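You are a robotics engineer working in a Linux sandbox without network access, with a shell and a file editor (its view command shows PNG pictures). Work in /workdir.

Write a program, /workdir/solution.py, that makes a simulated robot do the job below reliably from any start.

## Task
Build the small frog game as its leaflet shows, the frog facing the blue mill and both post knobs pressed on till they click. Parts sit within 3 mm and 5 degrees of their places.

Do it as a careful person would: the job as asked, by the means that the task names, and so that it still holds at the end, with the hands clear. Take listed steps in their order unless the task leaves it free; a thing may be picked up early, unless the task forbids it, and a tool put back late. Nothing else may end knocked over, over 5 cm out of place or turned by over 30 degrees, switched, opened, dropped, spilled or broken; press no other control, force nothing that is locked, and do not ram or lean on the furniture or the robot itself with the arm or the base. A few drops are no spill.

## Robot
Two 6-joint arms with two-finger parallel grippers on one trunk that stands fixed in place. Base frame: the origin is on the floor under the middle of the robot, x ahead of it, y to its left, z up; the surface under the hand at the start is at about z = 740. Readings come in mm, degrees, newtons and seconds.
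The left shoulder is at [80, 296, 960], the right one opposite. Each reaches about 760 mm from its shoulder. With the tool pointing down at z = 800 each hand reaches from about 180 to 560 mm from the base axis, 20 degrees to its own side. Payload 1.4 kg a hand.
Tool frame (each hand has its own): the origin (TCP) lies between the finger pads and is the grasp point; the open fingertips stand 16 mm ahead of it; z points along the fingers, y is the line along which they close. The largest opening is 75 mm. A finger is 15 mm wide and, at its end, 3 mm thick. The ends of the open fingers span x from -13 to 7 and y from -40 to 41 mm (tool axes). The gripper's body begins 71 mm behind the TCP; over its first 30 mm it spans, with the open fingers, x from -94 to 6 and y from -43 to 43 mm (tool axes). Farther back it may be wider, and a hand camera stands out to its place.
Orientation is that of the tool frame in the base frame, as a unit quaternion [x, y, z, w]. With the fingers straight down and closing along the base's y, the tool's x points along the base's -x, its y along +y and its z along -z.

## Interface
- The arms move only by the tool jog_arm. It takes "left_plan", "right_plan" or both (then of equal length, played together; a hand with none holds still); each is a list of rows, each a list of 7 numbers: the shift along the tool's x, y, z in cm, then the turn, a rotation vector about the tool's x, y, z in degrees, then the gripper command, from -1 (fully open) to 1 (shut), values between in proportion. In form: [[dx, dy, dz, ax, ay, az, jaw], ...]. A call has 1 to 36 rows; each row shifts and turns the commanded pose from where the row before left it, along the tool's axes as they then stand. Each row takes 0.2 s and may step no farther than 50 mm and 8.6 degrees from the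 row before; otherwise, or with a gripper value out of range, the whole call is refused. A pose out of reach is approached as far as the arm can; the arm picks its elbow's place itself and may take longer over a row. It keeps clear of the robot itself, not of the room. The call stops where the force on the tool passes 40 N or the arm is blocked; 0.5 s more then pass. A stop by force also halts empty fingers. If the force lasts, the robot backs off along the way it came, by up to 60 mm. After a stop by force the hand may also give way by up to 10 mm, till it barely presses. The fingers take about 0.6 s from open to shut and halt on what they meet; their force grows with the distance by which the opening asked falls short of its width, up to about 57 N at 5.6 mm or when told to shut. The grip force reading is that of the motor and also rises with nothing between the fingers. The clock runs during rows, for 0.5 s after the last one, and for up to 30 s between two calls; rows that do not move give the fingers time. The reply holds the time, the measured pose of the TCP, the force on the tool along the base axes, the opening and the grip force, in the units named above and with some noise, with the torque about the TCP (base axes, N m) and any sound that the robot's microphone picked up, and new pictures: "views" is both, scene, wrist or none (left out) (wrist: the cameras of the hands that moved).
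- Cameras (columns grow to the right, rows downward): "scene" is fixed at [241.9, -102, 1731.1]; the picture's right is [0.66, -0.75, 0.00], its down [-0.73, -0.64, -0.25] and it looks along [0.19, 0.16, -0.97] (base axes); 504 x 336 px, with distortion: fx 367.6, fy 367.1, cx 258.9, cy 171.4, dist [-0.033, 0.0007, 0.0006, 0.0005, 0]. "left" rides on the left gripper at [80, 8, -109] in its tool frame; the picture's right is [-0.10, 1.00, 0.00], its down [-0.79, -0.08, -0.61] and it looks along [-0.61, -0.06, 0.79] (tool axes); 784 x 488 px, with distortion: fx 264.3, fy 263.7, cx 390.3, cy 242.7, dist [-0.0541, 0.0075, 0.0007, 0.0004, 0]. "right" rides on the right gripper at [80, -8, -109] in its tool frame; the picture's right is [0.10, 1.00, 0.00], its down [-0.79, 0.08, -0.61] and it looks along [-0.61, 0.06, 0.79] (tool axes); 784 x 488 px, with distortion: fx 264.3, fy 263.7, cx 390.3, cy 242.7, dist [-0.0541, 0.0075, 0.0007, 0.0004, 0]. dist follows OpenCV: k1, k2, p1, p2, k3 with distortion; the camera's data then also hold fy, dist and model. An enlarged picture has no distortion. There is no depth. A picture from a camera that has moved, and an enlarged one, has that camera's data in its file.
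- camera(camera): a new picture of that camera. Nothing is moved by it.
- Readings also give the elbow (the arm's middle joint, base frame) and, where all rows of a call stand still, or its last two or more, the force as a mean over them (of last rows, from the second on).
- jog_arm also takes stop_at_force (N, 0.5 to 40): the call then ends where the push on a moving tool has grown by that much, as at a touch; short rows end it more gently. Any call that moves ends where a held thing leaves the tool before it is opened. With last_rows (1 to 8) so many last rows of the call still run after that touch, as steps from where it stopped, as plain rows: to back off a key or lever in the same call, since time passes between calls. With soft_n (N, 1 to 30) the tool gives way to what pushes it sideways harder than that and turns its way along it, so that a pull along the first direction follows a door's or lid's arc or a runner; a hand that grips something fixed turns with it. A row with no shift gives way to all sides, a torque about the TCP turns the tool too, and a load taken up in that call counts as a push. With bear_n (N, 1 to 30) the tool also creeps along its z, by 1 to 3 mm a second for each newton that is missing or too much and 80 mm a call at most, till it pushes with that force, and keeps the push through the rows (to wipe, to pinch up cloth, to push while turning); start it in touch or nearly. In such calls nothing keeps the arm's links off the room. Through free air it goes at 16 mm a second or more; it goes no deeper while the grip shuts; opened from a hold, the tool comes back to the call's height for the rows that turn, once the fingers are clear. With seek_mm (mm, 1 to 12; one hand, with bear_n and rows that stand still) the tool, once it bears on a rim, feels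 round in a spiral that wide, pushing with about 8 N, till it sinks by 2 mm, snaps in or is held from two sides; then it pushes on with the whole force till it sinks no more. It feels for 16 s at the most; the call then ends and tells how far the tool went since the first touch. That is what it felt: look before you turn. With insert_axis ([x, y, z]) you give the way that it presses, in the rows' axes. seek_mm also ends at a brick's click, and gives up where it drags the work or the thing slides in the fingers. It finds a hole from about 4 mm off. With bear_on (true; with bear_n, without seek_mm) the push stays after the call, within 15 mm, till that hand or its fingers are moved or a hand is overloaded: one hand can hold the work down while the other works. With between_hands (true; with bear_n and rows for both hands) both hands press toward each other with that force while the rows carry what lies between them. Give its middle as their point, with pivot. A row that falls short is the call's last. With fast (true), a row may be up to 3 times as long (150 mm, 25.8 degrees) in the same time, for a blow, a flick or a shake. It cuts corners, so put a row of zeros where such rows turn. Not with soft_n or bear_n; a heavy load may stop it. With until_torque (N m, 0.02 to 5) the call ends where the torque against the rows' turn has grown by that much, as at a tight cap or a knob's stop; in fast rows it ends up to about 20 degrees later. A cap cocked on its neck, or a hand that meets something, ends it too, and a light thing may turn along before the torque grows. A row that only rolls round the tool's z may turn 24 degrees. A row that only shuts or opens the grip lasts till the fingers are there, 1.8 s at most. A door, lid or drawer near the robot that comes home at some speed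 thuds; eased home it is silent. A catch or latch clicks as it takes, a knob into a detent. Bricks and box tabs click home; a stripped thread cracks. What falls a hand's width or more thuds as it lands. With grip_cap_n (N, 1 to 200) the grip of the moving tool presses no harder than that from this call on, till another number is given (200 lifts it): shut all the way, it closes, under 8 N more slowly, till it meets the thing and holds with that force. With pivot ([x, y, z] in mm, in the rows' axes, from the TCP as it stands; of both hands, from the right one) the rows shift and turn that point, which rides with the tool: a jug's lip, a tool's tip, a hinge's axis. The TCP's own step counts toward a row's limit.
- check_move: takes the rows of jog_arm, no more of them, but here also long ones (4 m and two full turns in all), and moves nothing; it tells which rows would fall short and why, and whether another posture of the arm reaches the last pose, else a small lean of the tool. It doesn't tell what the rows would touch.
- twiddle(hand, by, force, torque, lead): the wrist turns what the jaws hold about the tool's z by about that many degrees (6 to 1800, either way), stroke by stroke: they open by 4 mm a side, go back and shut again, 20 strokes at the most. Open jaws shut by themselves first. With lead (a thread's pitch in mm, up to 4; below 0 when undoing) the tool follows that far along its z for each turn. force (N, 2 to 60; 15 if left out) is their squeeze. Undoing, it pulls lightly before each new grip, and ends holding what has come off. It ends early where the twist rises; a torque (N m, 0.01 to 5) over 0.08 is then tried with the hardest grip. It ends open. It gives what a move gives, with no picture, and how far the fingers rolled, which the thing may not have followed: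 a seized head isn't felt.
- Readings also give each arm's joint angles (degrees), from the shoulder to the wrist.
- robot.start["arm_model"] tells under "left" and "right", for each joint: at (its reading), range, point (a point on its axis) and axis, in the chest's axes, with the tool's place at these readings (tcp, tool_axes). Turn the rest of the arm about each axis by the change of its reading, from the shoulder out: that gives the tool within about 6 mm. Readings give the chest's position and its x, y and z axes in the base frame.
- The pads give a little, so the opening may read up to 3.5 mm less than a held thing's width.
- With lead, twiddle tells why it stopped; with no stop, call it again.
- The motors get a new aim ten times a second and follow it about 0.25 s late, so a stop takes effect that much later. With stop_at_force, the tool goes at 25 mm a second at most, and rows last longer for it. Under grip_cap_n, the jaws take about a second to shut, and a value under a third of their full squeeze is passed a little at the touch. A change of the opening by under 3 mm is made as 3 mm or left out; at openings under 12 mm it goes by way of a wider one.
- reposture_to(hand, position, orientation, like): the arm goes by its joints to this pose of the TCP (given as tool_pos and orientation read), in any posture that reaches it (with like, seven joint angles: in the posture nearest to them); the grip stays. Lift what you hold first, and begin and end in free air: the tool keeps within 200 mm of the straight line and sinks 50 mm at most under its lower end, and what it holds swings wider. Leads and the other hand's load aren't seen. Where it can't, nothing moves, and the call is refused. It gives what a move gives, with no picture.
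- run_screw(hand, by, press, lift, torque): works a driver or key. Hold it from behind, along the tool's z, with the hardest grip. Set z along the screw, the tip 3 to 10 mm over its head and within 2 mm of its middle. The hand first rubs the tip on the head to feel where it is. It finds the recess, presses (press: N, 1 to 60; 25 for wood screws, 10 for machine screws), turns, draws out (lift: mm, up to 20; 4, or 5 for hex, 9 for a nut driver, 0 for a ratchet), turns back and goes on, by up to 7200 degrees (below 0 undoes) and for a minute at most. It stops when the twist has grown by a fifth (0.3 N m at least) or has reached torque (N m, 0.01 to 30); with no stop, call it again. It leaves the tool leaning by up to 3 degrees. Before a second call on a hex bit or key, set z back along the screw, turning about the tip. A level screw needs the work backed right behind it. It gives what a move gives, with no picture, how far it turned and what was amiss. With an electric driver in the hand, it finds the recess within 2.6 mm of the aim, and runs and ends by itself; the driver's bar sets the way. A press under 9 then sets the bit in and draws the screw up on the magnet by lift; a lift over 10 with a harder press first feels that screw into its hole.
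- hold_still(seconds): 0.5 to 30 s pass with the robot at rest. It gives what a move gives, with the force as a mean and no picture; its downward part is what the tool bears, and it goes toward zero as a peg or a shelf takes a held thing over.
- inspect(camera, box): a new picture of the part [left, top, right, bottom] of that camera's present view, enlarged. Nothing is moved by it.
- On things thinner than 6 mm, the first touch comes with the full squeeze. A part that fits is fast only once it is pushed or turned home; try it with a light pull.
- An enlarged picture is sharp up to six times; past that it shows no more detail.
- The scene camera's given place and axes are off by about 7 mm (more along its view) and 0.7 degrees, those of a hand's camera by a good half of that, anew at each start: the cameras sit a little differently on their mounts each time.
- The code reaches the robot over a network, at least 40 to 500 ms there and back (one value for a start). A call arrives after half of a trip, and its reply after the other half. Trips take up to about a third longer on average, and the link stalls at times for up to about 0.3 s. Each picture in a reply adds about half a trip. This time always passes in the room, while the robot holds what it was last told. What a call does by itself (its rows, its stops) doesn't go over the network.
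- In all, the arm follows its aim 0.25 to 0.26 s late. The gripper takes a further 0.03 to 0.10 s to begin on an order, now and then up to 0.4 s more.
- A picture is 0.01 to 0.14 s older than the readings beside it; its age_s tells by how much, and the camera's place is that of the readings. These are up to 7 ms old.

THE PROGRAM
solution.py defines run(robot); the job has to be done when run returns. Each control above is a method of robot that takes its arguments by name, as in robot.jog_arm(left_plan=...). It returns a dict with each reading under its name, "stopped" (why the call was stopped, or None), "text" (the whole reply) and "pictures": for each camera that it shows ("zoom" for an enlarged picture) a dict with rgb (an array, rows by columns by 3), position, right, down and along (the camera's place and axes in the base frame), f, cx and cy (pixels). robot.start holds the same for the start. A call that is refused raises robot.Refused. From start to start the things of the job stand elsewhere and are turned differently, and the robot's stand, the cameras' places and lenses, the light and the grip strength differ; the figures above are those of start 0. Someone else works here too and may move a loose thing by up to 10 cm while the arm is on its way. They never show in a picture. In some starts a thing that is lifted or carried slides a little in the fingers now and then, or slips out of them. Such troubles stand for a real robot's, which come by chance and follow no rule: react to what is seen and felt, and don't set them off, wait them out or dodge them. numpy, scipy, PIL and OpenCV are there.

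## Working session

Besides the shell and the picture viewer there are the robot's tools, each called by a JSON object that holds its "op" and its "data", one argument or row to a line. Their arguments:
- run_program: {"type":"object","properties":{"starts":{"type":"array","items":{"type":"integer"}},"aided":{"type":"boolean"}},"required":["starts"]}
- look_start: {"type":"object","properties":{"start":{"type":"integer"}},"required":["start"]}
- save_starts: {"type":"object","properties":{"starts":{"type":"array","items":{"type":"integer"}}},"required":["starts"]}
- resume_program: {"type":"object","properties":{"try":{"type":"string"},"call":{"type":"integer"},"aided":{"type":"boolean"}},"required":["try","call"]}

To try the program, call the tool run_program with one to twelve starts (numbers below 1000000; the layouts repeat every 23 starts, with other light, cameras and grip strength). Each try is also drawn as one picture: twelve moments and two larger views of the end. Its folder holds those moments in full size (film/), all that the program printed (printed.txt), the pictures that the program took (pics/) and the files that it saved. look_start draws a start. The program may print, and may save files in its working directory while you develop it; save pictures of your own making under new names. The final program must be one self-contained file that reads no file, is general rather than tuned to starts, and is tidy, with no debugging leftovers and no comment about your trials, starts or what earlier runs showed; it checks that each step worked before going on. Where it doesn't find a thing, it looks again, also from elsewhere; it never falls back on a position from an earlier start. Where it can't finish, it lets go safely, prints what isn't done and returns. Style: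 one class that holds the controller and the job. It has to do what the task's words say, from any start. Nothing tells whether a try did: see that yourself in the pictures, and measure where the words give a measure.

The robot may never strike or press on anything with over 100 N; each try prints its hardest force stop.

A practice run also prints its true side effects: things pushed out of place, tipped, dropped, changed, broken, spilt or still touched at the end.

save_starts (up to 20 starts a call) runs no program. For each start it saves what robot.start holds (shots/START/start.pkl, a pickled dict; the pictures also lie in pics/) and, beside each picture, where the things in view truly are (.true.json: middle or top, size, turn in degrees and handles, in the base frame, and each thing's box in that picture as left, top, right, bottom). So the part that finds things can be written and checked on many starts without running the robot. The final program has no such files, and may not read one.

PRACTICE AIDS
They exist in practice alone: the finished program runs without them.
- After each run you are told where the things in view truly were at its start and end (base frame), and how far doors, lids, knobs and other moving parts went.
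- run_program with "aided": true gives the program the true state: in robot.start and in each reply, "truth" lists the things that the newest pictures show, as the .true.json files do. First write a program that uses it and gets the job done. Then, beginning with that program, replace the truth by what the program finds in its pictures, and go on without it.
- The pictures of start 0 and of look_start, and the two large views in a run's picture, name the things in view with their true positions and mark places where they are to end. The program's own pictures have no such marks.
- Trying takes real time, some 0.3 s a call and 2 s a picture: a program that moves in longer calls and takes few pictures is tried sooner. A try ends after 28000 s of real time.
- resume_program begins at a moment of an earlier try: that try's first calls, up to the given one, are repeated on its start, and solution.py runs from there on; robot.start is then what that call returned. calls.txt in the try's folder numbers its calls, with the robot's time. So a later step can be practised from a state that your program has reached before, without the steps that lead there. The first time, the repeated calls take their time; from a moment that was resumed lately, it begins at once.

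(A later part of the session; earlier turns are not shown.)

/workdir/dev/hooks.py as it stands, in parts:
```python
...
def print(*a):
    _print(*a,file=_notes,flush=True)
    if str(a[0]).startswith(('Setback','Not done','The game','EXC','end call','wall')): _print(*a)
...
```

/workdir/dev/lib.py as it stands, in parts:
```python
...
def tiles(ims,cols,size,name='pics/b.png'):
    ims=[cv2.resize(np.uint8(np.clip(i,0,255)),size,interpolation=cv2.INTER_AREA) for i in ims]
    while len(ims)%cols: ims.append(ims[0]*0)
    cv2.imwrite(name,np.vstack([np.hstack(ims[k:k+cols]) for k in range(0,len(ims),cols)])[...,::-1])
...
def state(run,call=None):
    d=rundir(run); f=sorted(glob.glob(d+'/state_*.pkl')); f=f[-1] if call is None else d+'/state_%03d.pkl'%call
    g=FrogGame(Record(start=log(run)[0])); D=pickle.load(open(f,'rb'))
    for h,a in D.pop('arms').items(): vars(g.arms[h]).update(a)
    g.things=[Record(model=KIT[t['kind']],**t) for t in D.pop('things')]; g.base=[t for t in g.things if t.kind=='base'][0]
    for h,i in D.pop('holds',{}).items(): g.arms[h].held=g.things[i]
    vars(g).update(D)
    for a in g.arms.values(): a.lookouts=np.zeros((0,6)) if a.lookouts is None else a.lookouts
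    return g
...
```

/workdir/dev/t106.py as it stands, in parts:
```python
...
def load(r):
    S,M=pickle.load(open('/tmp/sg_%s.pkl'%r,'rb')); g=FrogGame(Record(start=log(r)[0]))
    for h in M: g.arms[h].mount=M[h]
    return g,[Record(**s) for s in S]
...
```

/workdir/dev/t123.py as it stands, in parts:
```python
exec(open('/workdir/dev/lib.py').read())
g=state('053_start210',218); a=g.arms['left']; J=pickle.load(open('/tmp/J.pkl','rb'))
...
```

```bash
cd /workdir && awk '$2>940 && $2<1200' runs/055_start232/calls.txt | cut -c1-120 | tr '\n' ';' | cut -c1-5000; echo; ls runs/055_start232/pics | grep png | tr '\n' ' ' | cut -c1-6000
```

```text
366 943.2 s jog_arm;367 947.3 s jog_arm;368 947.4 s camera;369 951.4 s jog_arm;370 951.5 s camera;371 956.2 s jog_arm;372 956.3 s camera;373 962.9 s jog_arm;374 963.0 s camera;375 968.3 s jog_arm;376 968.4 s inspect;377 972.1 s jog_arm;378 977.1 s jog_arm;379 977.2 s inspect;380 985.7 s jog_arm;381 989.7 s jog_arm;382 989.8 s camera;383 994.7 s jog_arm;384 994.8 s camera;385 999.3 s jog_arm;386 999.4 s camera;387 1004.0 s jog_arm;388 1004.1 s camera;389 1008.3 s jog_arm;390 1008.4 s camera;391 1013.6 s jog_arm;392 1013.7 s camera;393 1019.0 s jog_arm;394 1022.5 s jog_arm;395 1022.6 s camera;396 1030.1 s jog_arm;397 1034.5 s jog_arm;398 1034.6 s camera;399 1038.9 s jog_arm;400 1039.0 s camera;401 1044.5 s jog_arm;402 1044.6 s camera;403 1048.9 s jog_arm;404 1049.0 s camera;405 1054.2 s jog_arm;406 1054.3 s camera;407 1061.6 s jog_arm;408 1067.2 s jog_arm;409 1067.3 s camera;410 1072.6 s jog_arm;411 1072.7 s inspect;412 1077.7 s jog_arm;413 1077.8 s inspect;414 1083.3 s jog_arm;415 1083.4 s camera;416 1089.9 s jog_arm;417 1090.0 s camera;418 1093.3 s jog_arm;419 1093.4 s camera;420 1097.3 s jog_arm;421 1097.4 s camera;422 1103.1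 s jog_arm;423 1103.2 s inspect;424 1109.2 s jog_arm;425 1109.3 s inspect;426 1118.7 s jog_arm;427 1118.8 s camera;428 1125.0 s jog_arm;429 1125.0 s camera;430 1129.4 s jog_arm;431 1129.6 s camera;432 1134.6 s jog_arm;433 1134.7 s camera;434 1140.2 s jog_arm;435 1140.3 s camera;436 1143.9 s jog_arm;437 1144.1 s camera;438 1150.5 s jog_arm;439 1150.6 s camera;440 1155.6 s jog_arm;441 1155.7 s camera;442 1160.9 s jog_arm;443 1161.0 s camera;444 1169.4 s jog_arm;445 1174.1 s jog_arm;446 1174.2 s inspect;447 1179.8 s jog_arm;448 1184.5 s jog_arm;449 1184.6 s inspect;450 1190.1 s jog_arm;451 1190.2 s camera;452 1194.9 s jog_arm;453 1195.0 s camera;

000_left.png 000_right.png 000_scene.png 003_left.png 004_zoom.png 008_right.png 009_zoom.png 013_left.png 016_left.png 019_left.png 022_left.png 025_left.png 028_left.png 032_right.png 035_right.png 038_right.png 041_right.png 044_right.png 047_right.png 050_right.png 053_right.png 055_right.png 058_right.png 062_left.png 065_left.png 067_left.png 070_left.png 074_zoom.png 075_zoom.png 076_zoom.png 077_zoom.png 078_zoom.png 082_zoom.png 083_zoom.png 084_zoom.png 085_zoom.png 086_zoom.png 089_zoom.png 090_zoom.png 094_zoom.png 095_zoom.png 099_zoom.png 100_zoom.png 102_zoom.png 103_zoom.png 109_right.png 110_zoom.png 112_zoom.png 114_zoom.png 119_zoom.png 121_right.png 123_zoom.png 135_zoom.png 138_right.png 139_zoom.png 142_zoom.png 144_zoom.png 148_zoom.png 150_right.png 151_zoom.png 154_right.png 155_zoom.png 163_right.png 164_zoom.png 168_right.png 169_zoom.png 171_zoom.png 173_zoom.png 177_zoom.png 181_right.png 182_zoom.png 184_right.png 185_zoom.png 193_right.png 194_zoom.png 198_right.png 199_zoom.png 201_zoom.png 203_zoom.png 207_zoom.png 209_right.png 210_zoom.png 212_right.png 213_zoom.png 225_right.png 226_zoom.png 230_right.png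 231_zoom.png 233_zoom.png 235_zoom.png 239_zoom.png 241_right.png 247_right.png 249_right.png 251_right.png 253_right.png 255_zoom.png 256_zoom.png 260_zoom.png 261_zoom.png 264_right.png 266_right.png 268_left.png 271_left.png 273_right.png 276_right.png 279_left.png 283_right.png 285_right.png 287_zoom.png 289_zoom.png 291_right.png 294_right.png 297_left.png 300_right.png 302_zoom.png 304_zoom.png 307_right.png 309_right.png 311_left.png 314_right.png 317_left.png 320_left.png 322_right.png 324_right.png 326_right.png 328_zoom.png 331_zoom.png 334_zoom.png 337_zoom.png 339_zoom.png 341_zoom.png 343_zoom.png 345_zoom.png 347_right.png 349_right.png 352_right.png 355_left.png 357_zoom.png 360_zoom.png 362_right.png 364_left.png 367_right.png 370_left.png 372_right.png 374_left.png 376_right.png 378_left.png 380_right.png 383_right.png 385_right.png 387_right.png 389_right.png 391_zoom.png 394_zoom.png 396_zoom.png 397_zoom.png 401_zoom.png 402_zoom.png 404_right.png 406_left.png 408_right.png 410_left.png 412_right.png 416_right.png 418_left.png 420_right.png 422_left.png 424_zoom.png 427_zoom.png 430_right.png 432_right.png 435_right.png 437_right.png 439_right.png 441_left.png 444_right.png 447_left.png 449_left.png 451_left.png 453_right.png 456_left.png 459_right.png 461_zoom.png 463_zoom.png 465_right.png 467_right.png 469_right.png 471_right.png 473_zoom.png 475_zoom.png 478_right.png 480_left.png 482_left.png 484_right.png 486_right.png 488_left.png 490_left.png 492_left.png 494_right.png 497_zoom.png 501_zoom.png 503_right.png 505_right.png 507_right.png 509_right.png 511_right.png 513_right.png 516_left.png 518_left.png 522_right.png 525_left.png 527_right.png 530_right.png 532_left.png 534_zoom.png 536_zoom.png 538_right.png 540_right.png 542_right.png 544_right.png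 547_zoom.png 550_zoom.png 553_zoom.png 556_zoom.png 559_right.png 561_left.png 563_right.png 566_left.png 569_right.png 571_left.png 574_right.png 576_left.png 578_left.png 581_zoom.png 584_zoom.png 586_zoom.png 588_zoom.png 591_right.png 593_right.png 595_right.png 597_zoom.png 600_zoom.png 603_right.png 605_left.png 608_left.png 610_right.png 613_right.png 616_right.png 618_left.png 620_right.png 622_right.png 624_zoom.png 626_zoom.png 628_right.png 631_left.png 634_right.png 636_right.png 638_zoom.png 641_zoom.png 645_zoom.png 646_zoom.png 648_zoom.png 649_zoom.png 651_zoom.png 653_zoom.png 655_right.png 657_left.png 659_left.png 661_right.png 664_right.png 666_right.png 668_right.png 670_left.png 672_left.png 675_zoom.png 677_zoom.png 679_right.png 681_right.png 683_right.png 685_right.png 687_zoom.png 690_zoom.png 693_zoom.png 694_zoom.png 697_zoom.png 698_zoom.png 700_zoom.png 704_zoom.png 706_right.png 708_right.png 710_left.png 712_left.png 714_right.png 716_left.png 718_right.png 720_right.png 722_left.png 725_zoom.png 728_zoom.png 730_zoom.png 732_zoom.png 734_zoom.png 736_zoom.png 739_zoom.png 741_zoom.png 
```

```bash
cd /workdir && cat src/g_robot.py | head -330
```

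```text
# ---------------------------------------------------------------- the controller and the job

FRICTION = np.array([0.19, 0.65, 0.48, 0.32, 0.29, 0.24])   # degrees by which a moving joint trails its aim
PARKED = {"left": np.array([12.0, -12, 100, 80, 0, 0]), "right": np.array([-12.0, -12, 100, 80, 0, 0])}
HOVER = 5.0         # mm over its first touch at which a part is lined up
STANDING = np.diag(np.array([6, 6, 4.5, 2, 2, 4]) ** -2.0)   # how well the pose of a part on the map is known
MOVED = 14.0        # mm by which the base has to seem off its place to count as moved
MOST_PULL = 100.0   # mm by which the base may be drawn nearer
REGRIP = 4.0        # what putting a part down and taking it anew costs in a plan


class Trouble(Exception):
    """A step did not work."""


class FrogGame:
    """Drives the two arms, keeps a map of the table and builds the game."""

    def __init__(self, robot):
        self.robot = robot
        self.random = np.random.default_rng(0)
        self.things = []
        self.base = None
        self.bare = None
        self.lost_at = np.array([400.0, 0.0, TABLE])
        self.vain_searches = 0
        self.clicked = False
        self.pressed = set()
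        self.setbacks = 0
        self.pulled = 0.0
        self.sightings = []
        self.arms = {hand: Record(name=hand, errors=np.zeros(18), bias=np.zeros(6), sense=np.zeros(6), adrift=True,
                                  jaw=-1.0, held=None, grip=None, guesses=[], unsure=False, width=0.0,
                                  lookouts=np.zeros((0, 6))) for hand in HANDS}
        self.note(robot.start)
        for arm in self.arms.values():
            view = make_view(robot.start["pictures"][arm.name])
            arm.other = self.arms[HANDS[arm.name == "left"]]
            arm.aim, arm.balance = arm.read, grey_balance(view, arm.read)
            arm.told_mount = arm.mount = inverse(arm.read) @ view.camera

    # ------------------------------------------------------------ moving

    def note(self, reply):
        """Takes the readings of a reply."""
        self.reply = reply
        for hand, arm in self.arms.items():
            if hand + "_tool_pos" in reply:
                arm.gap, arm.force, arm.angles = (reply[hand + name] for name in ("_finger_gap", "_ft_force", "_joint angles"))
                self.follow(arm, pose(reply[hand + "_tool_pos"], Rotation.from_quat(reply[hand + "_orientation"]).as_matrix()))

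    def follow(self, arm, read):
        """Takes a reading of the tool's pose."""
        arm.read, arm.joints = read, joints_for(arm.name, read, True) - arm.sense * PLAY
        if arm.held:
            arm.held.pose = self.tool(arm) @ arm.grip

    def tool(self, arm, joints=None):
        """The tool's true pose."""
        return true_tool(arm.name, arm.errors, arm.joints if joints is None else joints)

    def joints(self, arm, tools):
        """The joint readings for the poses; a pose that is a little too far is drawn toward the shoulder."""
        joints = readings_for(arm.name, arm.errors, tools)
        inward = unit(SHOULDER[arm.name] - carry(tools, -LINKS[5]))
        for mm in (1, 2.5, 5, 8):
            short = ~(joints[..., 2:3] > LOWEST[2])
            if short.any():
                joints = np.where(short, readings_for(arm.name, arm.errors, pose(mm * inward) @ tools), joints)
        return joints

    def check_reach(self, arm, joints):
        if leeway(arm.name, joints).min() < -2:
            raise Trouble("the %s arm does not reach" % arm.name)

    def play(self, arm, path, **options):
        """Leads the joints through the path, a row a step, aiming ahead by their friction. Tells whether it ran to its end."""
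        turned_at, aims = arm.joints, []
        for joints in path:
            moving = np.abs(joints - turned_at) > 0.1
            arm.sense = np.where(moving, np.sign(joints - turned_at), arm.sense)
            turned_at = np.where(moving, joints, turned_at)
            aims.append(tool_at(arm.name, joints + stretching(joints) @ arm.bias + arm.sense * (FRICTION + PLAY)))
        return self.aim_at(arm, aims, **options)

    def aim_at(self, arm, aims, **options):
        """Leads the robot's aim through these poses. Tells whether it ran to its end."""
        rows = []
        for aim in aims:
            count = int(max(np.array(apart(arm.aim, aim)) / (48, 8.3))) + 1
            for goal in between(arm.aim, aim, np.arange(1, count + 1) / count):
                step, arm.aim = inverse(arm.aim) @ goal, goal
                rows.append([*(step[:3, 3] / 10).tolist(), *turn_of(step).tolist(), arm.jaw])
        for first in range(0, len(rows), 36):
            if not self.jog(arm, rows[first:first + 36], **options):
                return False
        return True

    def jog(self, arm, rows, **options):
        self.note(self.robot.jog_arm(**{arm.name + "_plan": rows}, **options))
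        self.clicked |= any(sound in str(self.reply.get("heard")) for sound in ("snap", "click"))
        if self.reply["stopped"] or "out of reach" in self.reply["text"]:
            arm.aim, arm.adrift, arm.sense = arm.read, True, np.zeros(6)
            if arm.held and "left the tool" in self.reply["text"]:
                self.lose(arm.held, "has slipped out of the fingers")
            return False
        return True

    def anchor(self, arm):
        """After a stop the robot's aim is not known exactly: sets it anew, to where the arm stands."""
        if arm.adrift:
            try:
                aim = arm.read
                self.note(self.robot.reposture_to(hand=arm.name, position=aim[:3, 3].tolist(), like=list(arm.angles),
                                                  orientation=Rotation.from_matrix(aim[:3, :3]).as_quat().tolist()))
                arm.aim, arm.adrift, arm.sense = aim, False, np.zeros(6)
            except self.robot.Refused:
                pass

    def learn_bias(self, arm, wanted, rate):
        arm.bias = np.clip(arm.bias + rate * np.linalg.solve(stretching(wanted), wanted - arm.joints), -1.5, 1.5)

    def set_gap(self, arm, gap, newtons=200):
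        arm.jaw = float(np.clip(1 - 2 * gap / WIDEST, -1, 1))
        self.jog(arm, [[0, 0, 0, 0, 0, 0, arm.jaw]] * 2, grip_cap_n=newtons)

    # ------------------------------------------------------------ keeping clear

    def others(self, *things):
        return [other for other in self.things if all(other is not thing for thing in things)]

    def room(self, balls, things, beyond=16.0):
        """The least room between each set of balls (..., n, 4) and the things, the table and the trunk, up to beyond."""
        columns = np.ascontiguousarray(balls.reshape(-1, 4).T)
        x, _, z, radii = columns
        to_trunk = np.hypot(np.maximum(x - TRUNK[0, 0], 0), np.maximum(z - TRUNK[0, 2], 0))
        room = np.minimum(np.minimum(z - TABLE, to_trunk), beyond + radii)
        lows, highs = columns[:3] - (radii + beyond), columns[:3] + (radii + beyond)
        lowest, highest = lows.min(1), highs.max(1)
        for thing in things:
            corners = carry(thing.pose, thing.model.corners)
            low, high = corners.min(0), corners.max(0)
            if (low < highest).all() and (high > lowest).all():
                near = np.flatnonzero(lows[2] < high[2])
                for k in range(2):
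                    near = near[(lows[k, near] < high[k]) & (highs[k, near] > low[k])]
                room[near] = np.minimum(room[near], distance_to(thing.model, carry(inverse(thing.pose), columns[:3, near].T)))
        return (room - radii).reshape(balls.shape[:-1]).min(-1)

    def hand_room(self, tools, gap, things, beyond=16.0):
        """The least room round the hand at each of many poses."""
        return np.concatenate([self.room(hand_at(tools[k:k + 150], gap), things, beyond) for k in range(0, len(tools), 150)])

    def room_on(self, arm, joints, gap=None, shy=0):
        """The least room round the arm and its load at each of these postures, also while the fingers go to that gap.

        The other arm counts as nearer by shy mm.
        """
        load = carry(arm.grip, arm.held.model.skin[::2]) if arm.held else None
        gaps = [arm.gap] if gap is None else np.linspace(arm.gap, gap, 3)
        balls = np.concatenate([hand_at(self.tool(arm, joints), between_fingers, load) for between_fingers in gaps], -2)
        return np.minimum(self.room(balls, self.others(arm.held)), room_between({arm.name: joints, arm.other.name: arm.other.joints}) - shy)

    def steps(self, arm, corners, length):
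        """Postures along straight joint moves through the corners, so many mm (or a sixth as many degrees) apart."""
        fine = np.vstack([np.linspace(a, b, 40)[:-1] for a, b in zip(corners, corners[1:])] + [corners[-1]])
        tools = tool_at(arm.name, fine)
        far, angle = apart(tools[:-1], tools[1:])
        way = np.r_[0, np.cumsum(np.maximum(far, 6 * angle) + 1e-6)]
        marks = np.linspace(0, way[-1], int(way[-1] / length) + 2)
        return np.stack([np.interp(marks, way, column) for column in fine.T], 1), marks

    def route(self, arm, goal, shy=22):
        """Corners of a short joint path to the goal that keeps clear of everything, and of the other arm by shy mm more if it can."""
        start = arm.joints
        ends = np.minimum(self.room_on(arm, np.array([start, goal]), shy=shy), 14) - 1.5

        def clear(corners):
            path, marks = self.steps(arm, corners, 9)
            needed = np.minimum(14, np.minimum(ends[0] + 0.12 * marks, ends[1] + 0.12 * (marks[-1] - marks)))
            return (leeway(arm.name, path) > min(0, *leeway(arm.name, path[[0, -1]])) - 0.5).all() and all(
                (self.room_on(arm, path[k::4], shy=shy) >= needed[k::4]).all() for k in range(min(4, len(path))))

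        def above(joints, height, homeward=0):
            tool = self.tool(arm, joints)
            risen = self.joints(arm, pose(height * Z + homeward * np.sign(SHOULDER[arm.name][1] - tool[1, 3]) * Y) @ tool)
            return risen if leeway(arm.name, risen) > 0 else joints + height * np.array([0, -0.2, 0.12, 0.04, 0, 0])

        heights = sorted(itertools.product((0, 30, 70, 120, 180), repeat=2), key=sum)
        options = [[start, above(start, a, a * slant), above(goal, b, b * slant), goal] for slant in (0, 1) for a, b in heights]
        for _ in range(150):
            a, b = self.random.uniform(10, 180, 2)
            wander = self.random.normal(size=(2, 6)) * (5, 4, 4, 5, 8, 10)
            options.append([start, above(start, a) + wander[0] * a / 120, above(goal, b) + wander[1] * b / 120, goal])
        for corners in options:
            if clear(corners):
                return corners
        return self.route(arm, goal, 8) if self.parked(arm.other) and shy > 8 else None

    def travel(self, arm, goal):
        """Takes the arm to these joint readings through free air."""
        self.check_reach(arm, goal)
        self.anchor(arm)
        if room_between({arm.name: goal, arm.other.name: arm.other.joints}) < 25 and goal is not PARKED[arm.name]:
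            self.park(arm.other)
        corners = self.route(arm, goal)
        if corners is None:
            if goal is PARKED[arm.name] or not self.park(arm.other):
                raise Trouble("no clear way for the %s arm" % arm.name)
            return self.travel(arm, goal)
        path, _ = self.steps(arm, corners, 30 if arm.held else 40)
        path = np.vstack([path[:1] + (path[1] - path[0]) / 3, path[1:-1], path[-1:] + (path[-2] - path[-1]) / 4, path[-1:]])
        if not self.play(arm, path):
            raise Trouble("the %s arm was stopped on its way" % arm.name)
        self.learn_bias(arm, goal, 0.25)

    def parked(self, arm):
        return np.abs(arm.joints - PARKED[arm.name]).max() < 5

    def park(self, arm):
        """Takes the arm out of the way; tells whether it had to move."""
        away = not self.parked(arm)
        if away:
            self.travel(arm, PARKED[arm.name])
        return away

    def glide(self, arm, goals, step=7.0, **options):
        """Takes the tool through the poses in straight lines, so many mm a row. Tells whether it was not stopped."""
        self.anchor(arm)
        tools = [self.tool(arm)]
        for goal in goals:
            count = int(max(np.array(apart(tools[-1], goal)) / (step, 2.5))) + 1
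            tools += list(between(tools[-1], goal, np.arange(1, count + 1) / count))
        path = self.joints(arm, np.array(tools[1:]))
        self.check_reach(arm, path)
        return self.play(arm, path, **options)

    def home_in(self, arm, goal, way, points, tolerance):
        """Brings the tool to the pose along the way, again and again till the points, in its frame, are in line with their places."""
        for attempt in range(4):
            if not self.glide(arm, [moved(goal, np.r_[-7 * way, 0, 0, 0]), goal], 5):
                raise Trouble("the %s hand was stopped" % arm.name)
            self.learn_bias(arm, self.joints(arm, goal), 0.6)
            misses = carry(self.tool(arm), points) - carry(goal, points)
            if norm(np.cross(misses, way)).max() < tolerance * (1 + attempt / 4) and np.abs(misses @ way).max() < 3:
                return

    def nudge(self, arm, step, focus, wiggle):
        """Shifts and turns the aim by the step, about a point of the tool, and then leads it round a level circle that wide."""
        path = self.joints(arm, moved(self.tool(arm) @ pose(focus), [0 * step, step]) @ pose(-focus))
        self.check_reach(arm, path[1:])
        reads, motors = tool_at(arm.name, path), joints_for(arm.name, arm.read, True)
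        circle = [(*point, 0) for point in ring(wiggle, 8) if wiggle] + [0 * Z]
        self.aim_at(arm, pose(circle) @ reads[1] @ inverse(reads[0]) @ arm.aim)
        arm.sense = np.clip(arm.sense + (joints_for(arm.name, arm.read, True) - motors) / np.maximum(PLAY, 0.1), -1, 1)
        self.follow(arm, arm.read)

    def relax(self, arm):
        """Takes the arm's aim back to where it stands, so that it presses on nothing."""
        self.anchor(arm)
        arm.sense = np.zeros(6)
        self.play(arm, np.array([arm.joints]))

    # ------------------------------------------------------------ looking

    def view_of(self, arm, picture):
        view = make_view(picture, arm.balance)
        self.follow(arm, view.camera @ inverse(arm.told_mount))
        view.arm, view.joints, view.camera = arm, arm.joints, self.camera(arm, arm.joints)
        view.hand = [(gripper(round(arm.gap)), inverse(self.mount(arm)))]
        view.other_hand = [(gripper(round(arm.other.gap)), self.tool(arm.other))]
        view.free = 1 - sheet(view, *view.hand[0], 3)
        return view

    def mount(self, arm, errors=None):
        return arm.mount @ moved(np.eye(4), (arm.errors if errors is None else errors)[12:])

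    def camera(self, arm, joints, errors=None):
        """The camera's true pose."""
        errors = arm.errors if errors is None else errors
        return true_tool(arm.name, errors, joints) @ self.mount(arm, errors)

    def see(self, arm):
        arm.view = self.view_of(arm, self.robot.camera(camera=arm.name)["pictures"][arm.name])
        return arm.view

    def zoom(self, arm, point, radius):
        """An enlarged picture of a ball round the point."""
        inside = carry(inverse(self.camera(arm, arm.joints)), point)
        wide = arm.view
        half = np.clip(radius * wide.focal[0] * norm(inside) / max(inside[2], 30) ** 2, 41, 240) * wide.size / wide.size[1]
        middle = np.clip(project(wide, inside), half, wide.size - half)
        box = [int(value) for value in (*(middle - half), *(middle + half))]
        return self.view_of(arm, self.robot.inspect(camera=arm.name, box=box)["pictures"]["zoom"])

    def sight(self, view, *but):
        """The view, its camera's pose and all that may hide something in it."""
        others = [(model, view.camera @ at) for model, at in view.hand]
        return view, view.camera, others + view.other_hand + [(thing.model, thing.pose) for thing in self.others(*but)]

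    def calibrate_mount(self, arm):
        """Finds the camera's place on the hand from the open fingers' outline."""
        self.see(arm)
        model = shape(fingers(arm.gap, FINGER[:3]))
        sights = [(self.zoom(arm, carry(self.tool(arm), (0, 0, -10)), 48), arm.mount, [])]
        starts = [pose((x, y, x * 0.7)) for x in (-7, 0, 7) for y in (-7, 0, 7)]
        rough = max((fit(model, start, sights, 10, (10, 0.4), 500) for start in starts), key=lambda result: result.share)
        if rough.share > 0.25:
            arm.mount = inverse(fit(model, pose(rough.pose[:3, 3]), sights, 3, (8, 0.4), 900).pose) @ arm.mount

    def explain(self, story, ahead=15):
        """The arms' errors and the base's last place that best explain these sightings, each with the number of its place.

        The search starts with the arms' footings so many mm ahead or, with None, from the present errors.
        """
        sightings = Record(**{key: np.array([vars(s)[key] for s in story]) for key in vars(story[0])})
        _, firsts, sightings.place = np.unique(sightings.place, return_index=True, return_inverse=True)
        groups = [(arm, rows_of(sightings, sightings.hand == hand)) for hand, arm in self.arms.items() if hand in sightings.hand]
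        doubt = np.r_[[1.3, 1, 1, 2.5, 2.5, 2.5], [12, 7, 5, 0.6, 1.2, 1.0], [1, 1, 1, 0.4, 0.4, 0.4]]
        middle, split = pose(60 * Z), 18 * len(groups)

        def bases(values):
            places = values[split:].reshape(-1, 3)
            return pose(np.c_[places[:, :2], np.full(len(places), TABLE)], turn(places[:, 2:] * Z))

        def misses(values):
            out = []
            for (arm, group), errors in zip(groups, values[:split].reshape(-1, 18)):
                seen = self.camera(arm, group.joints, errors) @ group.seen
                trust = np.outer(group.weight, 1 / np.repeat((0.6, 0.15), 3))
```

```bash
cd /workdir && python3 - <<'E'
import cv2,numpy as np
d='runs/055_start232/pics/'
fs=['230_right','231_zoom','233_zoom','235_zoom','239_zoom','241_right']
ims=[cv2.resize(cv2.imread(d+f+'.png'),(640,400)) for f in fs]
for im,f in zip(ims,fs): cv2.putText(im,f,(8,30),0,1,(255,255,255),2)
cv2.imwrite('pics/b.png',np.vstack([np.hstack(ims[k:k+2]) for k in (0,2,4)]))
import json
for f in fs:
    j=json.load(open(d+f+'.json')); print(f,j.get('position'),j.get('along'))
E
```

```text
230_right [212.4, -140.7, 1008.9] [0.1032, 0.0634, -0.9926]
231_zoom [212.4, -140.7, 1008.9] [0.1032, 0.0634, -0.9926]
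233_zoom [218.4, -127.3, 937.9] [0.1234, 0.0531, -0.991]
235_zoom [216.0, -126.5, 927.7] [0.1077, 0.0587, -0.9925]
239_zoom [208.0, -123.8, 943.5] [0.1224, 0.0682, -0.9901]
241_right [325.5, -248.1, 1007.3] [-0.0761, 0.1027, -0.9918]
```

View /workdir/pics/b.png

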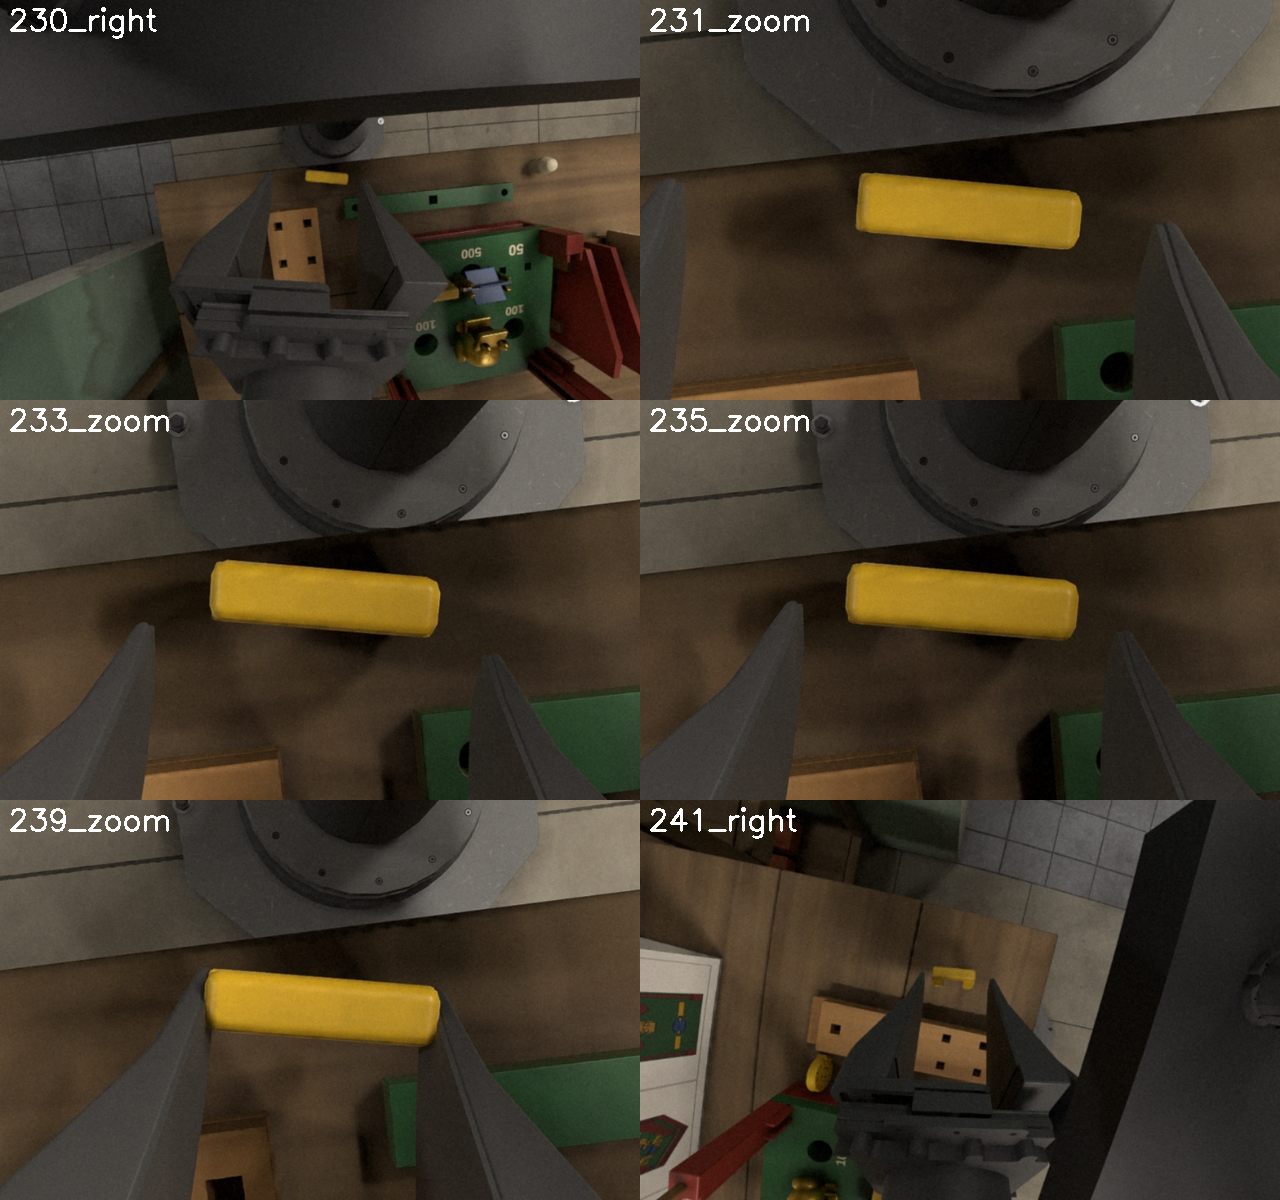

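```bash
cd /workdir && python3 - <<'E'
import cv2,numpy as np
d='runs/055_start232/pics/'
fs=['241_right','247_right','249_right','251_right','253_right','264_right']
ims=[cv2.resize(cv2.imread(d+f+'.png'),(784,488)) for f in fs]
for im,f in zip(ims,fs): cv2.putText(im,f,(8,30),0,1,(255,255,255),2)
cv2.imwrite('pics/b.png',np.vstack([np.hstack(ims[k:k+2]) for k in (0,2,4)]))
import json
for f in fs:
    j=json.load(open(d+f+'.json')); print(f,j.get('position'),j.get('along'),j.get('age_s'))
E
sed -n 200,212p runs/055_start232/calls.txt
```

```text
241_right [325.5, -248.1, 1007.3] [-0.0761, 0.1027, -0.9918] 0.115
247_right [291.1, -333.1, 1063.9] [0.182, 0.551, -0.8143] 0.118
249_right [461.1, -392.4, 1050.8] [-0.024, 0.6721, -0.7401] 0.109
251_right [311.8, -125.8, 1102.4] [0.0621, -0.0205, -0.9979] 0.108
253_right [185.2, -250.8, 1067.5] [0.7897, 0.0928, -0.6064] 0.11
264_right [468.2, -188.8, 1092.1] [-0.1554, 0.1306, -0.9792] 0.101
200 465.1 s inspect
201 466.9 s jog_arm
202 468.6 s jog_arm
203 470.2 s jog_arm
204 470.3 s inspect
205 479.2 s jog_arm
206 479.3 s camera
207 481.4 s jog_arm
208 482.3 s reposture_to
209 483.7 s jog_arm
210 487.4 s jog_arm
211 487.5 s camera
212 490.8 s jog_arm
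```

View /workdir/pics/b.png

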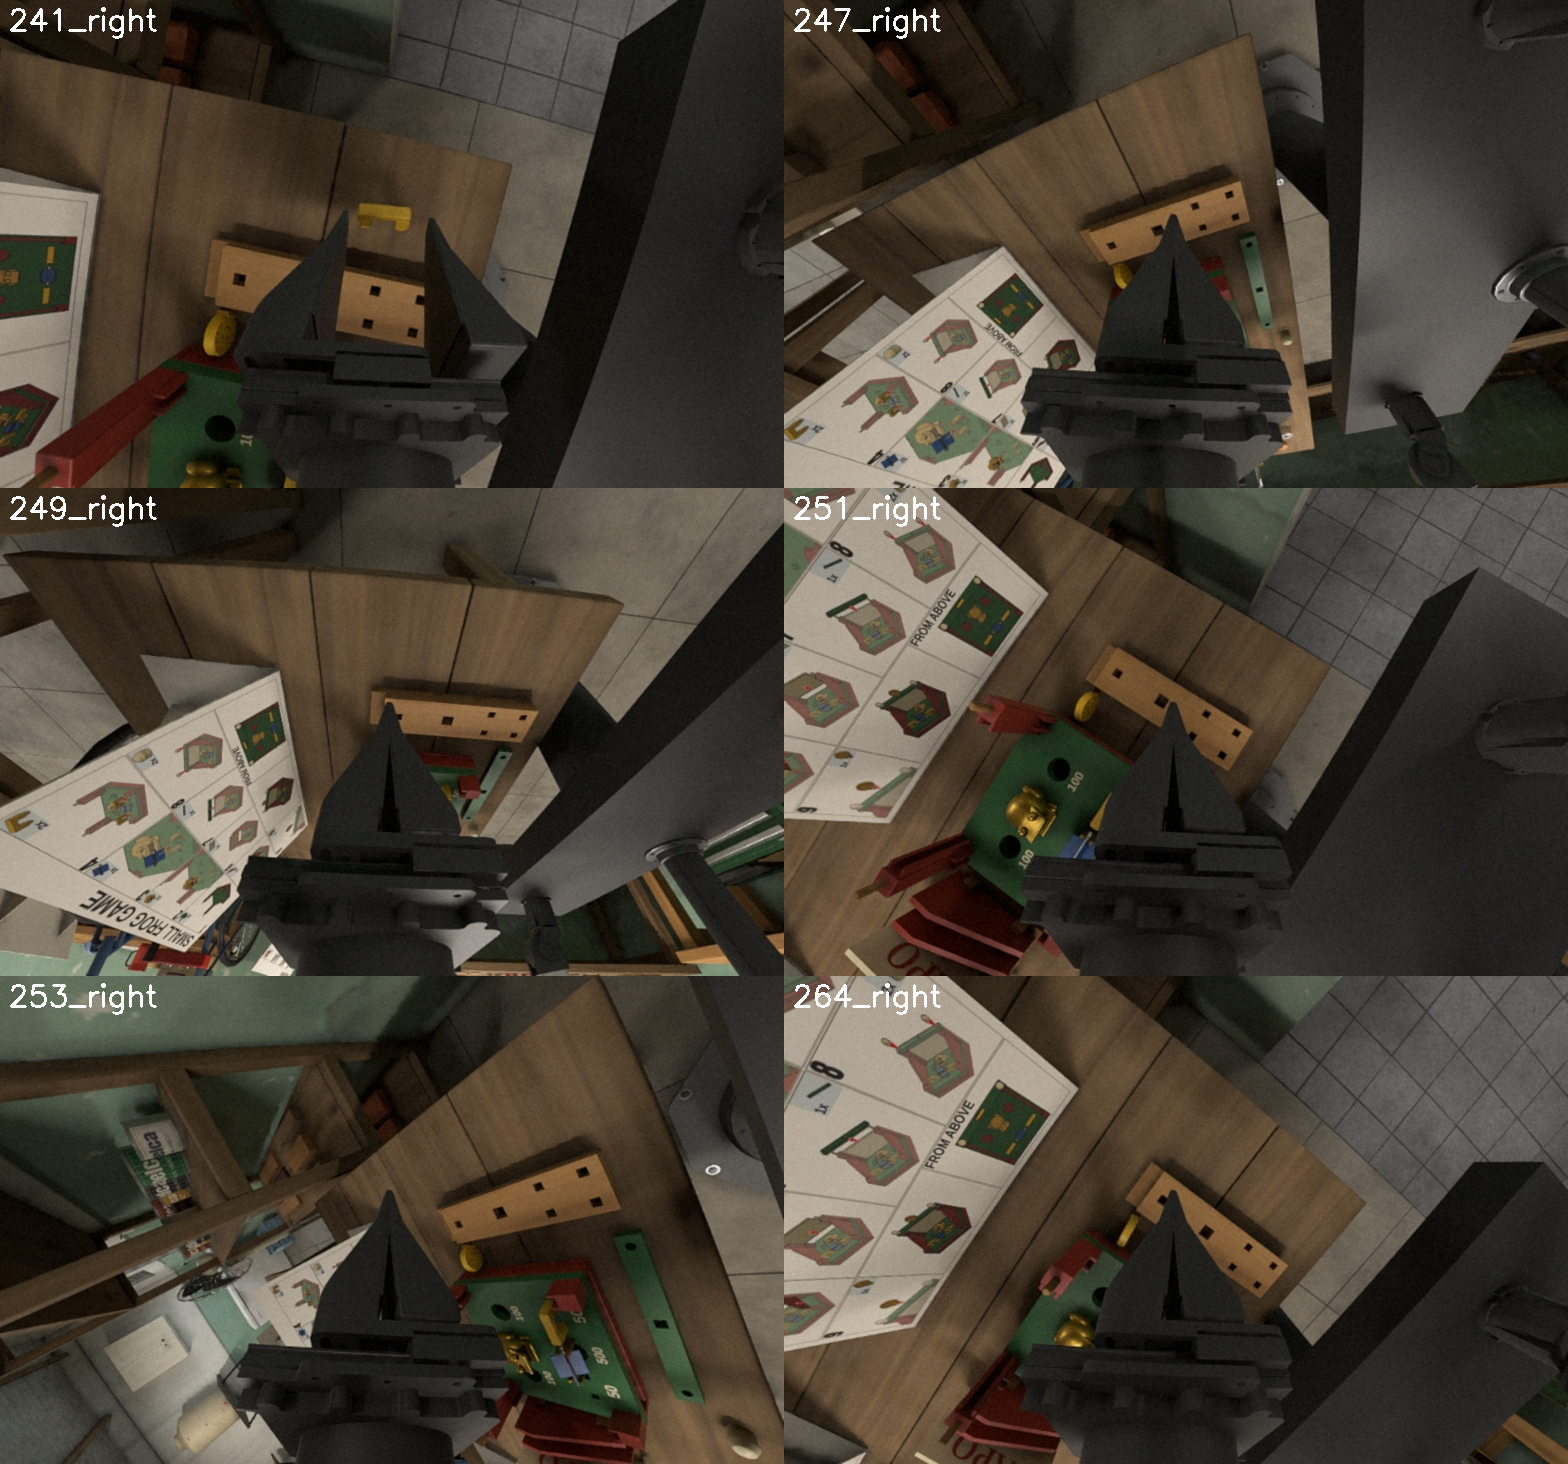

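```bash
cd /workdir && for f in runs/0[3-5]*/printed.txt; do n=$(grep -c "slipped" $f); if [ $n -gt 0 ]; then echo "$(dirname $f | cut -d/ -f2) $(grep slipped $f | sed 's/Setback: the //;s/ has slipped.*//' | tr '\n' ',') $(grep -c 'is built' $f)"; fi; done | tr '\n' ';'; echo; ls -d runs/0[3-5]* | wc -l; cat src/h_map.py; grep -n "def table_grid" -A12 src/*.py | cut -d- -f3- | head -60
```

```text
037_start2 knob, 0;038_start2 bridge, 0;039_start57 mill, 0;039_start63 rail, 1;040_start74 bridge, 1;040_start81 side board, 1;040_start84 rail, 1;042_start133 rail, 1;043_start146 frog,bridge, 1;043_start156 sun, 0;043_start158 rail, 0;046_start174 frog, 1;047_start165 bridge, 1;047_start168 bridge,rail, 1;048_start182 frog, 1;050_start210 bridge, 1;052_start223 frog,frog, 1;052_start225 bridge, 1;053_start223 frog, 1;055_start232 bridge, 0;
159
    # ------------------------------------------------------------ the map of the table

    def loose(self, *kinds):
        """The parts, of these kinds or of any, that are not in their places."""
        return [thing for thing in self.things if thing.kind in (kinds or ORDER) and thing.seat is None]

    def missing(self):
        """The kinds of the parts that are not on the map, each as often as it is lacking."""
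        return [kind for k, kind in enumerate(ORDER) if ORDER[:k + 1].count(kind) > sum(t.kind == kind for t in self.things)]

    def lose(self, thing, how):
        """Takes a part off the map, to be looked for round its last place."""
        self.things, self.lost_at, self.vain_searches = self.others(thing), carry(thing.pose, thing.model.middle), 0
        for arm in self.arms.values():
            arm.held = None if arm.held is thing else arm.held
        raise Trouble("the %s %s" % (thing.kind, how))

    def find_standing(self, model, views):
        """The pose in which the views show a large thing standing on the table, or None."""
        sights = [self.sight(view) for view in views]
        starts = standing_poses(model, views, [(self.base.model, self.base.pose)], 3)
        best = max((fit(model, start, sights, 10, count=300) for start in starts), key=lambda result: result.share * result.score)
        return levelled(best.pose) if best.share > 0.28 else None

    def find_boards(self, views):
        """Finds the boards' holder and what stands in each of its slots."""
        holder = self.find_standing(BOARDS, views)
        if holder is not None:
            boards = [self.add(kind, holder @ slot) for kind, slot in SLOTS]
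            self.add("board holder", holder)
            for board in boards:
                sights = [self.sight(view, board) for view in views]
                results = [fit(board.model, board.pose @ half, sights, 4, (2, 1), 300) for half in HALF_TURN]
                board.pose = max(results, key=lambda result: result.score).pose

    def find_slotted(self, views):
        """Maps the missing boards that stand in their slots."""
        for holder, (kind, slot) in itertools.product([thing for thing in self.things if thing.kind == "board holder"], SLOTS):
            at = holder.pose @ slot
            if kind in self.missing() and all(apart(at, board.pose)[0] > 25 for board in self.loose(kind)):
                starts = [at @ pose((x, y, 0)) @ half for x in range(-28, 29, 14) for y in (-10, -5, 0, 5, 10) for half in HALF_TURN]
                result = best_fit(KIT[kind], starts, [self.sight(view) for view in views], 6, (6, 3), 200)
                print("slotted", kind, round(result.share, 2), result.points, offset(at, result.pose))  # DEV
                if result.share > 0.35:
                    self.add(kind, result.pose)

    def spots_of(self, kinds, views):
        """Where the views show the colours of these parts, on the table or on the base: the likeliest places first."""
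        def over_base(points):
            return (np.abs(carry(inverse(self.base.pose), points)[..., :2]) < self.base.model.high[:2]).all(-1)

        spots = []
        for colour in sorted({KIT[kind].colour_of for kind in kinds}):
            covers = [(t.model, t.pose) for t in self.things if t.model.colour_of == colour or t.model.high[2] > 60]
            alike = [(shape([p]), t.pose) for t in self.things for p in t.model.pieces
                     if p.colour == colour or t is self.base and p.colour == WOOD]
            found = colour_spots(views, colour, covers, 0, lambda points: ~over_base(points))
            found += [(point, 0.6 * strength) for point, strength in colour_spots(views, colour, alike, DECK, over_base)]
            found = [(point, strength * ramp(reach_to(point), 725, 620) * ramp(norm(point - self.base.pose[:3, 3]), 620, 380))
                     for point, strength in found]
            found.sort(key=lambda spot: -spot[1])
            wanted = sum(KIT[kind].colour_of == colour for kind in kinds)
            spots += [Record(colour=colour, point=point, rank=k - wanted, views=[])
                      for k, (point, strength) in enumerate(found) if strength > 0.12]
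        seats = [(KIT[kind].colour_of, carry(self.base.pose @ KIT[kind].seats[k], KIT[kind].middle))
                 for kind in set(kinds) for k in self.free_seats(kind)]
        return spots + [Record(colour=colour, point=point, rank=-1, views=[]) for colour, point in seats if norm(point - self.lost_at) < 30]

    def find_parts(self, views):
        """Looks closely at the spots where the views may show the missing parts, and maps those that it recognises."""
        spots = self.spots_of(self.missing(), views)
        for ranks in (range(-9, 0), range(0, 2), range(2, 5)):
            sizes = {KIT[kind].colour_of: max(44, 1.1 * KIT[kind].radius)
                     for kind in sorted(self.missing(), key=lambda kind: KIT[kind].radius)}
            batch = [spot for spot in spots if spot.rank in ranks and spot.colour in sizes]
            if not batch:
                continue
            for arm, quality in self.tour(np.array([spot.point for spot in batch]), 2):
                for spot in itertools.compress(batch, quality > 0.15):
                    spot.views.append(self.zoom(arm, spot.point, sizes[spot.colour] + 4))
            results = []
            for spot in batch:
                sights = [self.sight(view) for view in spot.views[-3:]]
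                covers = [(t.model, t.pose) for t in self.things if t.model.colour_of == spot.colour]
                blobs = [blob for blob in (blob_at(sight, spot.colour, spot.point, sizes[spot.colour], covers) for sight in sights)
                         if blob.mask.any()]
                kinds = [kind for kind in dict.fromkeys(ORDER)
                         if KIT[kind].colour_of == spot.colour and KIT[kind].radius < sizes[spot.colour]]
                if blobs:
                    results.append(max(((recognise(KIT[kind], spot.point, blobs, sights, self.things), kind) for kind in kinds),
                                       key=lambda pair: pair[0].merit))
            for result, kind in sorted(results, key=lambda pair: -pair[0].merit):
                middle = carry(result.pose, KIT[kind].middle)
                print("spot", kind, round(result.merit, 2), middle.round())  # DEV
                if kind in self.missing() and result.merit > (0.4 - 0.03 * self.setbacks if kind == "knob" else 0.22) and all(
                        norm(middle - carry(t.pose, t.model.middle)) > 15 for t in self.things if t.kind == kind):
                    self.claim_seat(self.add(kind, settled(KIT[kind], right_way_up(kind, result.pose))))

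    def claim_seat(self, thing):
        """Counts a part that was found in one of its places as seated; a knob has to have clicked there."""
        for k in self.free_seats(thing.kind):
            for at in self.base.pose @ thing.model.seats[k] @ thing.model.same:
                if in_place(thing.kind, thing.pose, at) and (thing.kind != "knob" or k in self.pressed):
                    thing.pose, thing.seat = at, k
                    return

    def take_stock(self, views):
        """Maps the holders and all parts, and the bare table between them."""
        self.find_boards(views)
        for kind in ("rail", "peg holder"):
            at = self.find_standing(KIT[kind], views)
            if at is not None:
                self.add(kind, at)
        self.find_parts(views)
        self.bare = bare_table(views, self.things)
        if self.missing():
            self.search(self.lost_at)

    def search(self, near):
        """Looks anew for the missing parts: round the point, then all over the table."""
        grid = table_grid(45).reshape(-1, 3)
        grid = grid[(grid[:, 0] > 180) & (grid[:, 0] < 700) & (np.abs(grid[:, 1]) < 450)]
        for points, most in ((grid[norm(grid[:, :2] - near[:2]) < 150], 4), (grid, 9)):
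            views = [self.see(arm) for arm, _ in self.tour(points, 3, most=most)]
            self.check_map(views)
            self.find_slotted(views)
            self.find_parts(views)
            if not self.missing():
                return
        self.vain_searches += 1
        raise Trouble("not found: " + ", ".join(self.missing()))

    def check_map(self, views):
        """Follows the base and the holders if they have been moved, and forgets the parts that are no longer in their places."""
        if not any(self.base_in(view) is not None for view in sorted(views, key=self.base_shows, reverse=True)[:3]):
            return
        for thing in self.others(self.base, *(arm.held for arm in self.arms.values())):
            if thing.seat is not None or thing.kind == "board holder":
                continue
            result = fit(thing.model, thing.pose, [self.sight(view, thing) for view in views], 5, (3, 3), 300)
            if result.points > 60 and result.share < 0.2:
                self.things = self.others(thing)
                at = self.find_standing(thing.model, views) if hasattr(thing.model, "slices") else None
                if at is not None:
                    self.add(thing.kind, at)

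    def base_shows(self, view):
        """How many points of the base's outline the view should show."""
        return len(visible_outline(view, self.base.model, inverse(view.camera) @ self.base.pose, view.hand, 200).points)

    def base_in(self, view):
        """The base's pose as this view has it, or None. The map follows it if it has been moved."""
        at = self.find_base(view)
        if at is not None and max(np.array(apart(self.base.pose, levelled(at))) / (MOVED, 3)) > 1:
            print("base moved", offset(self.base.pose, at))  # DEV
            self.move_base(levelled(at))
        return at
src/f_find.py:36:def table_grid(cell):
    """Points over the part of the table that the arms can reach, as an array (x, y, 3)."""
    return np.stack(np.meshgrid(np.arange(140, 780, cell), np.arange(-540, 540, cell), [TABLE], indexing="ij"), -1)[:, :, 0]


def reach_to(points):
    """How far the points lie from the nearer shoulder, seen from above."""
    return np.min([norm((points - at)[..., :2]) for at in SHOULDER.values()], 0)


def votes(views, maps, masks, points):
    """The mean of the views' maps at the points, and by how many views each point is seen."""
    total, count = 0.0, 0.0
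```

```bash
cd /workdir && grep -n "def bare_table" -A24 src/f_find.py | cut -d- -f2- ; grep -n "def footprints" -A12 src/*.py | cut -d- -f3-; grep -n "def ramp" -A4 src/a_math.py; export OMP_NUM_THREADS=1; python3 - <<'E'
exec(open('/workdir/dev/lib.py').read())
ims=[]
for d in sorted(glob.glob('runs/04[7-9]_*')):
    try: D=pickle.load(open(sorted(glob.glob(d+'/state_*.pkl'))[0],'rb'))
    except Exception as e: print(d,e); continue
    b=D['bare']; hull=np.zeros(b.shape,np.uint8); cv2.fillConvexPoly(hull,cv2.convexHull(cv2.findNonZero(np.uint8(b))),1)
    im=np.dstack([b*255,hull*128,hull*128]).astype(np.uint8)[::-1,::-1].copy(); cv2.putText(im,d[-3:],(5,20),0,0.6,(255,255,255),2); ims.append(im)
tiles(ims,5,(270,160))
E
```

```text
270:def bare_table(views, things):
    """A mask, over the table's grid, of the bare wood: between the things and, well within its edges, beside them."""
    grid = table_grid(4.0)
    covers = [(thing.model, thing.pose) for thing in things]
    maps = (ramp(colour_map(view, WOOD), 0, 0.3) for view in views)
    shares, seen = votes(views, maps, [uncovered(view, covers) for view in views], grid)
    feet = np.vstack([carry(thing.pose, thing.model.corners) for thing in things])[:, :2]
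    beyond = np.maximum(feet.min(0) - grid[..., :2], grid[..., :2] - feet.max(0)).max(-1)
    wood = ndimage.median_filter(np.where(seen < 0.5, beyond < 12, shares), 7) > 0.2
    inland = ndimage.distance_transform_edt(wood & (wood[(beyond < 0).any(1)].mean(0) > 0.6)) * 4
    return wood & (beyond < 0) | (inland > 25 + beyond / 3) & (beyond < 130) & (grid[..., 0] < feet[:, 0].max())


def footprints(things):
    """A mask, over the table's grid, of where the things stand."""
    grid = table_grid(4.0)
    mask = np.zeros(grid.shape[:2], np.uint8)
    for thing in things:
        for piece in thing.model.pieces:
            cells = (carry(thing.pose, piece.points) - grid[0, 0])[:, 1::-1] / 4
            cv2.fillConvexPoly(mask, cv2.convexHull(np.int32(np.round(cells))), 1)
    return mask > 0
src/f_find.py:283:def footprints(things):
    """A mask, over the table's grid, of where the things stand."""
    grid = table_grid(4.0)
    mask = np.zeros(grid.shape[:2], np.uint8)
    for thing in things:
        for piece in thing.model.pieces:
            cells = (carry(thing.pose, piece.points) - grid[0, 0])[:, 1::-1] / 4
            cv2.fillConvexPoly(mask, cv2.convexHull(np.int32(np.round(cells))), 1)
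    return mask > 0
```

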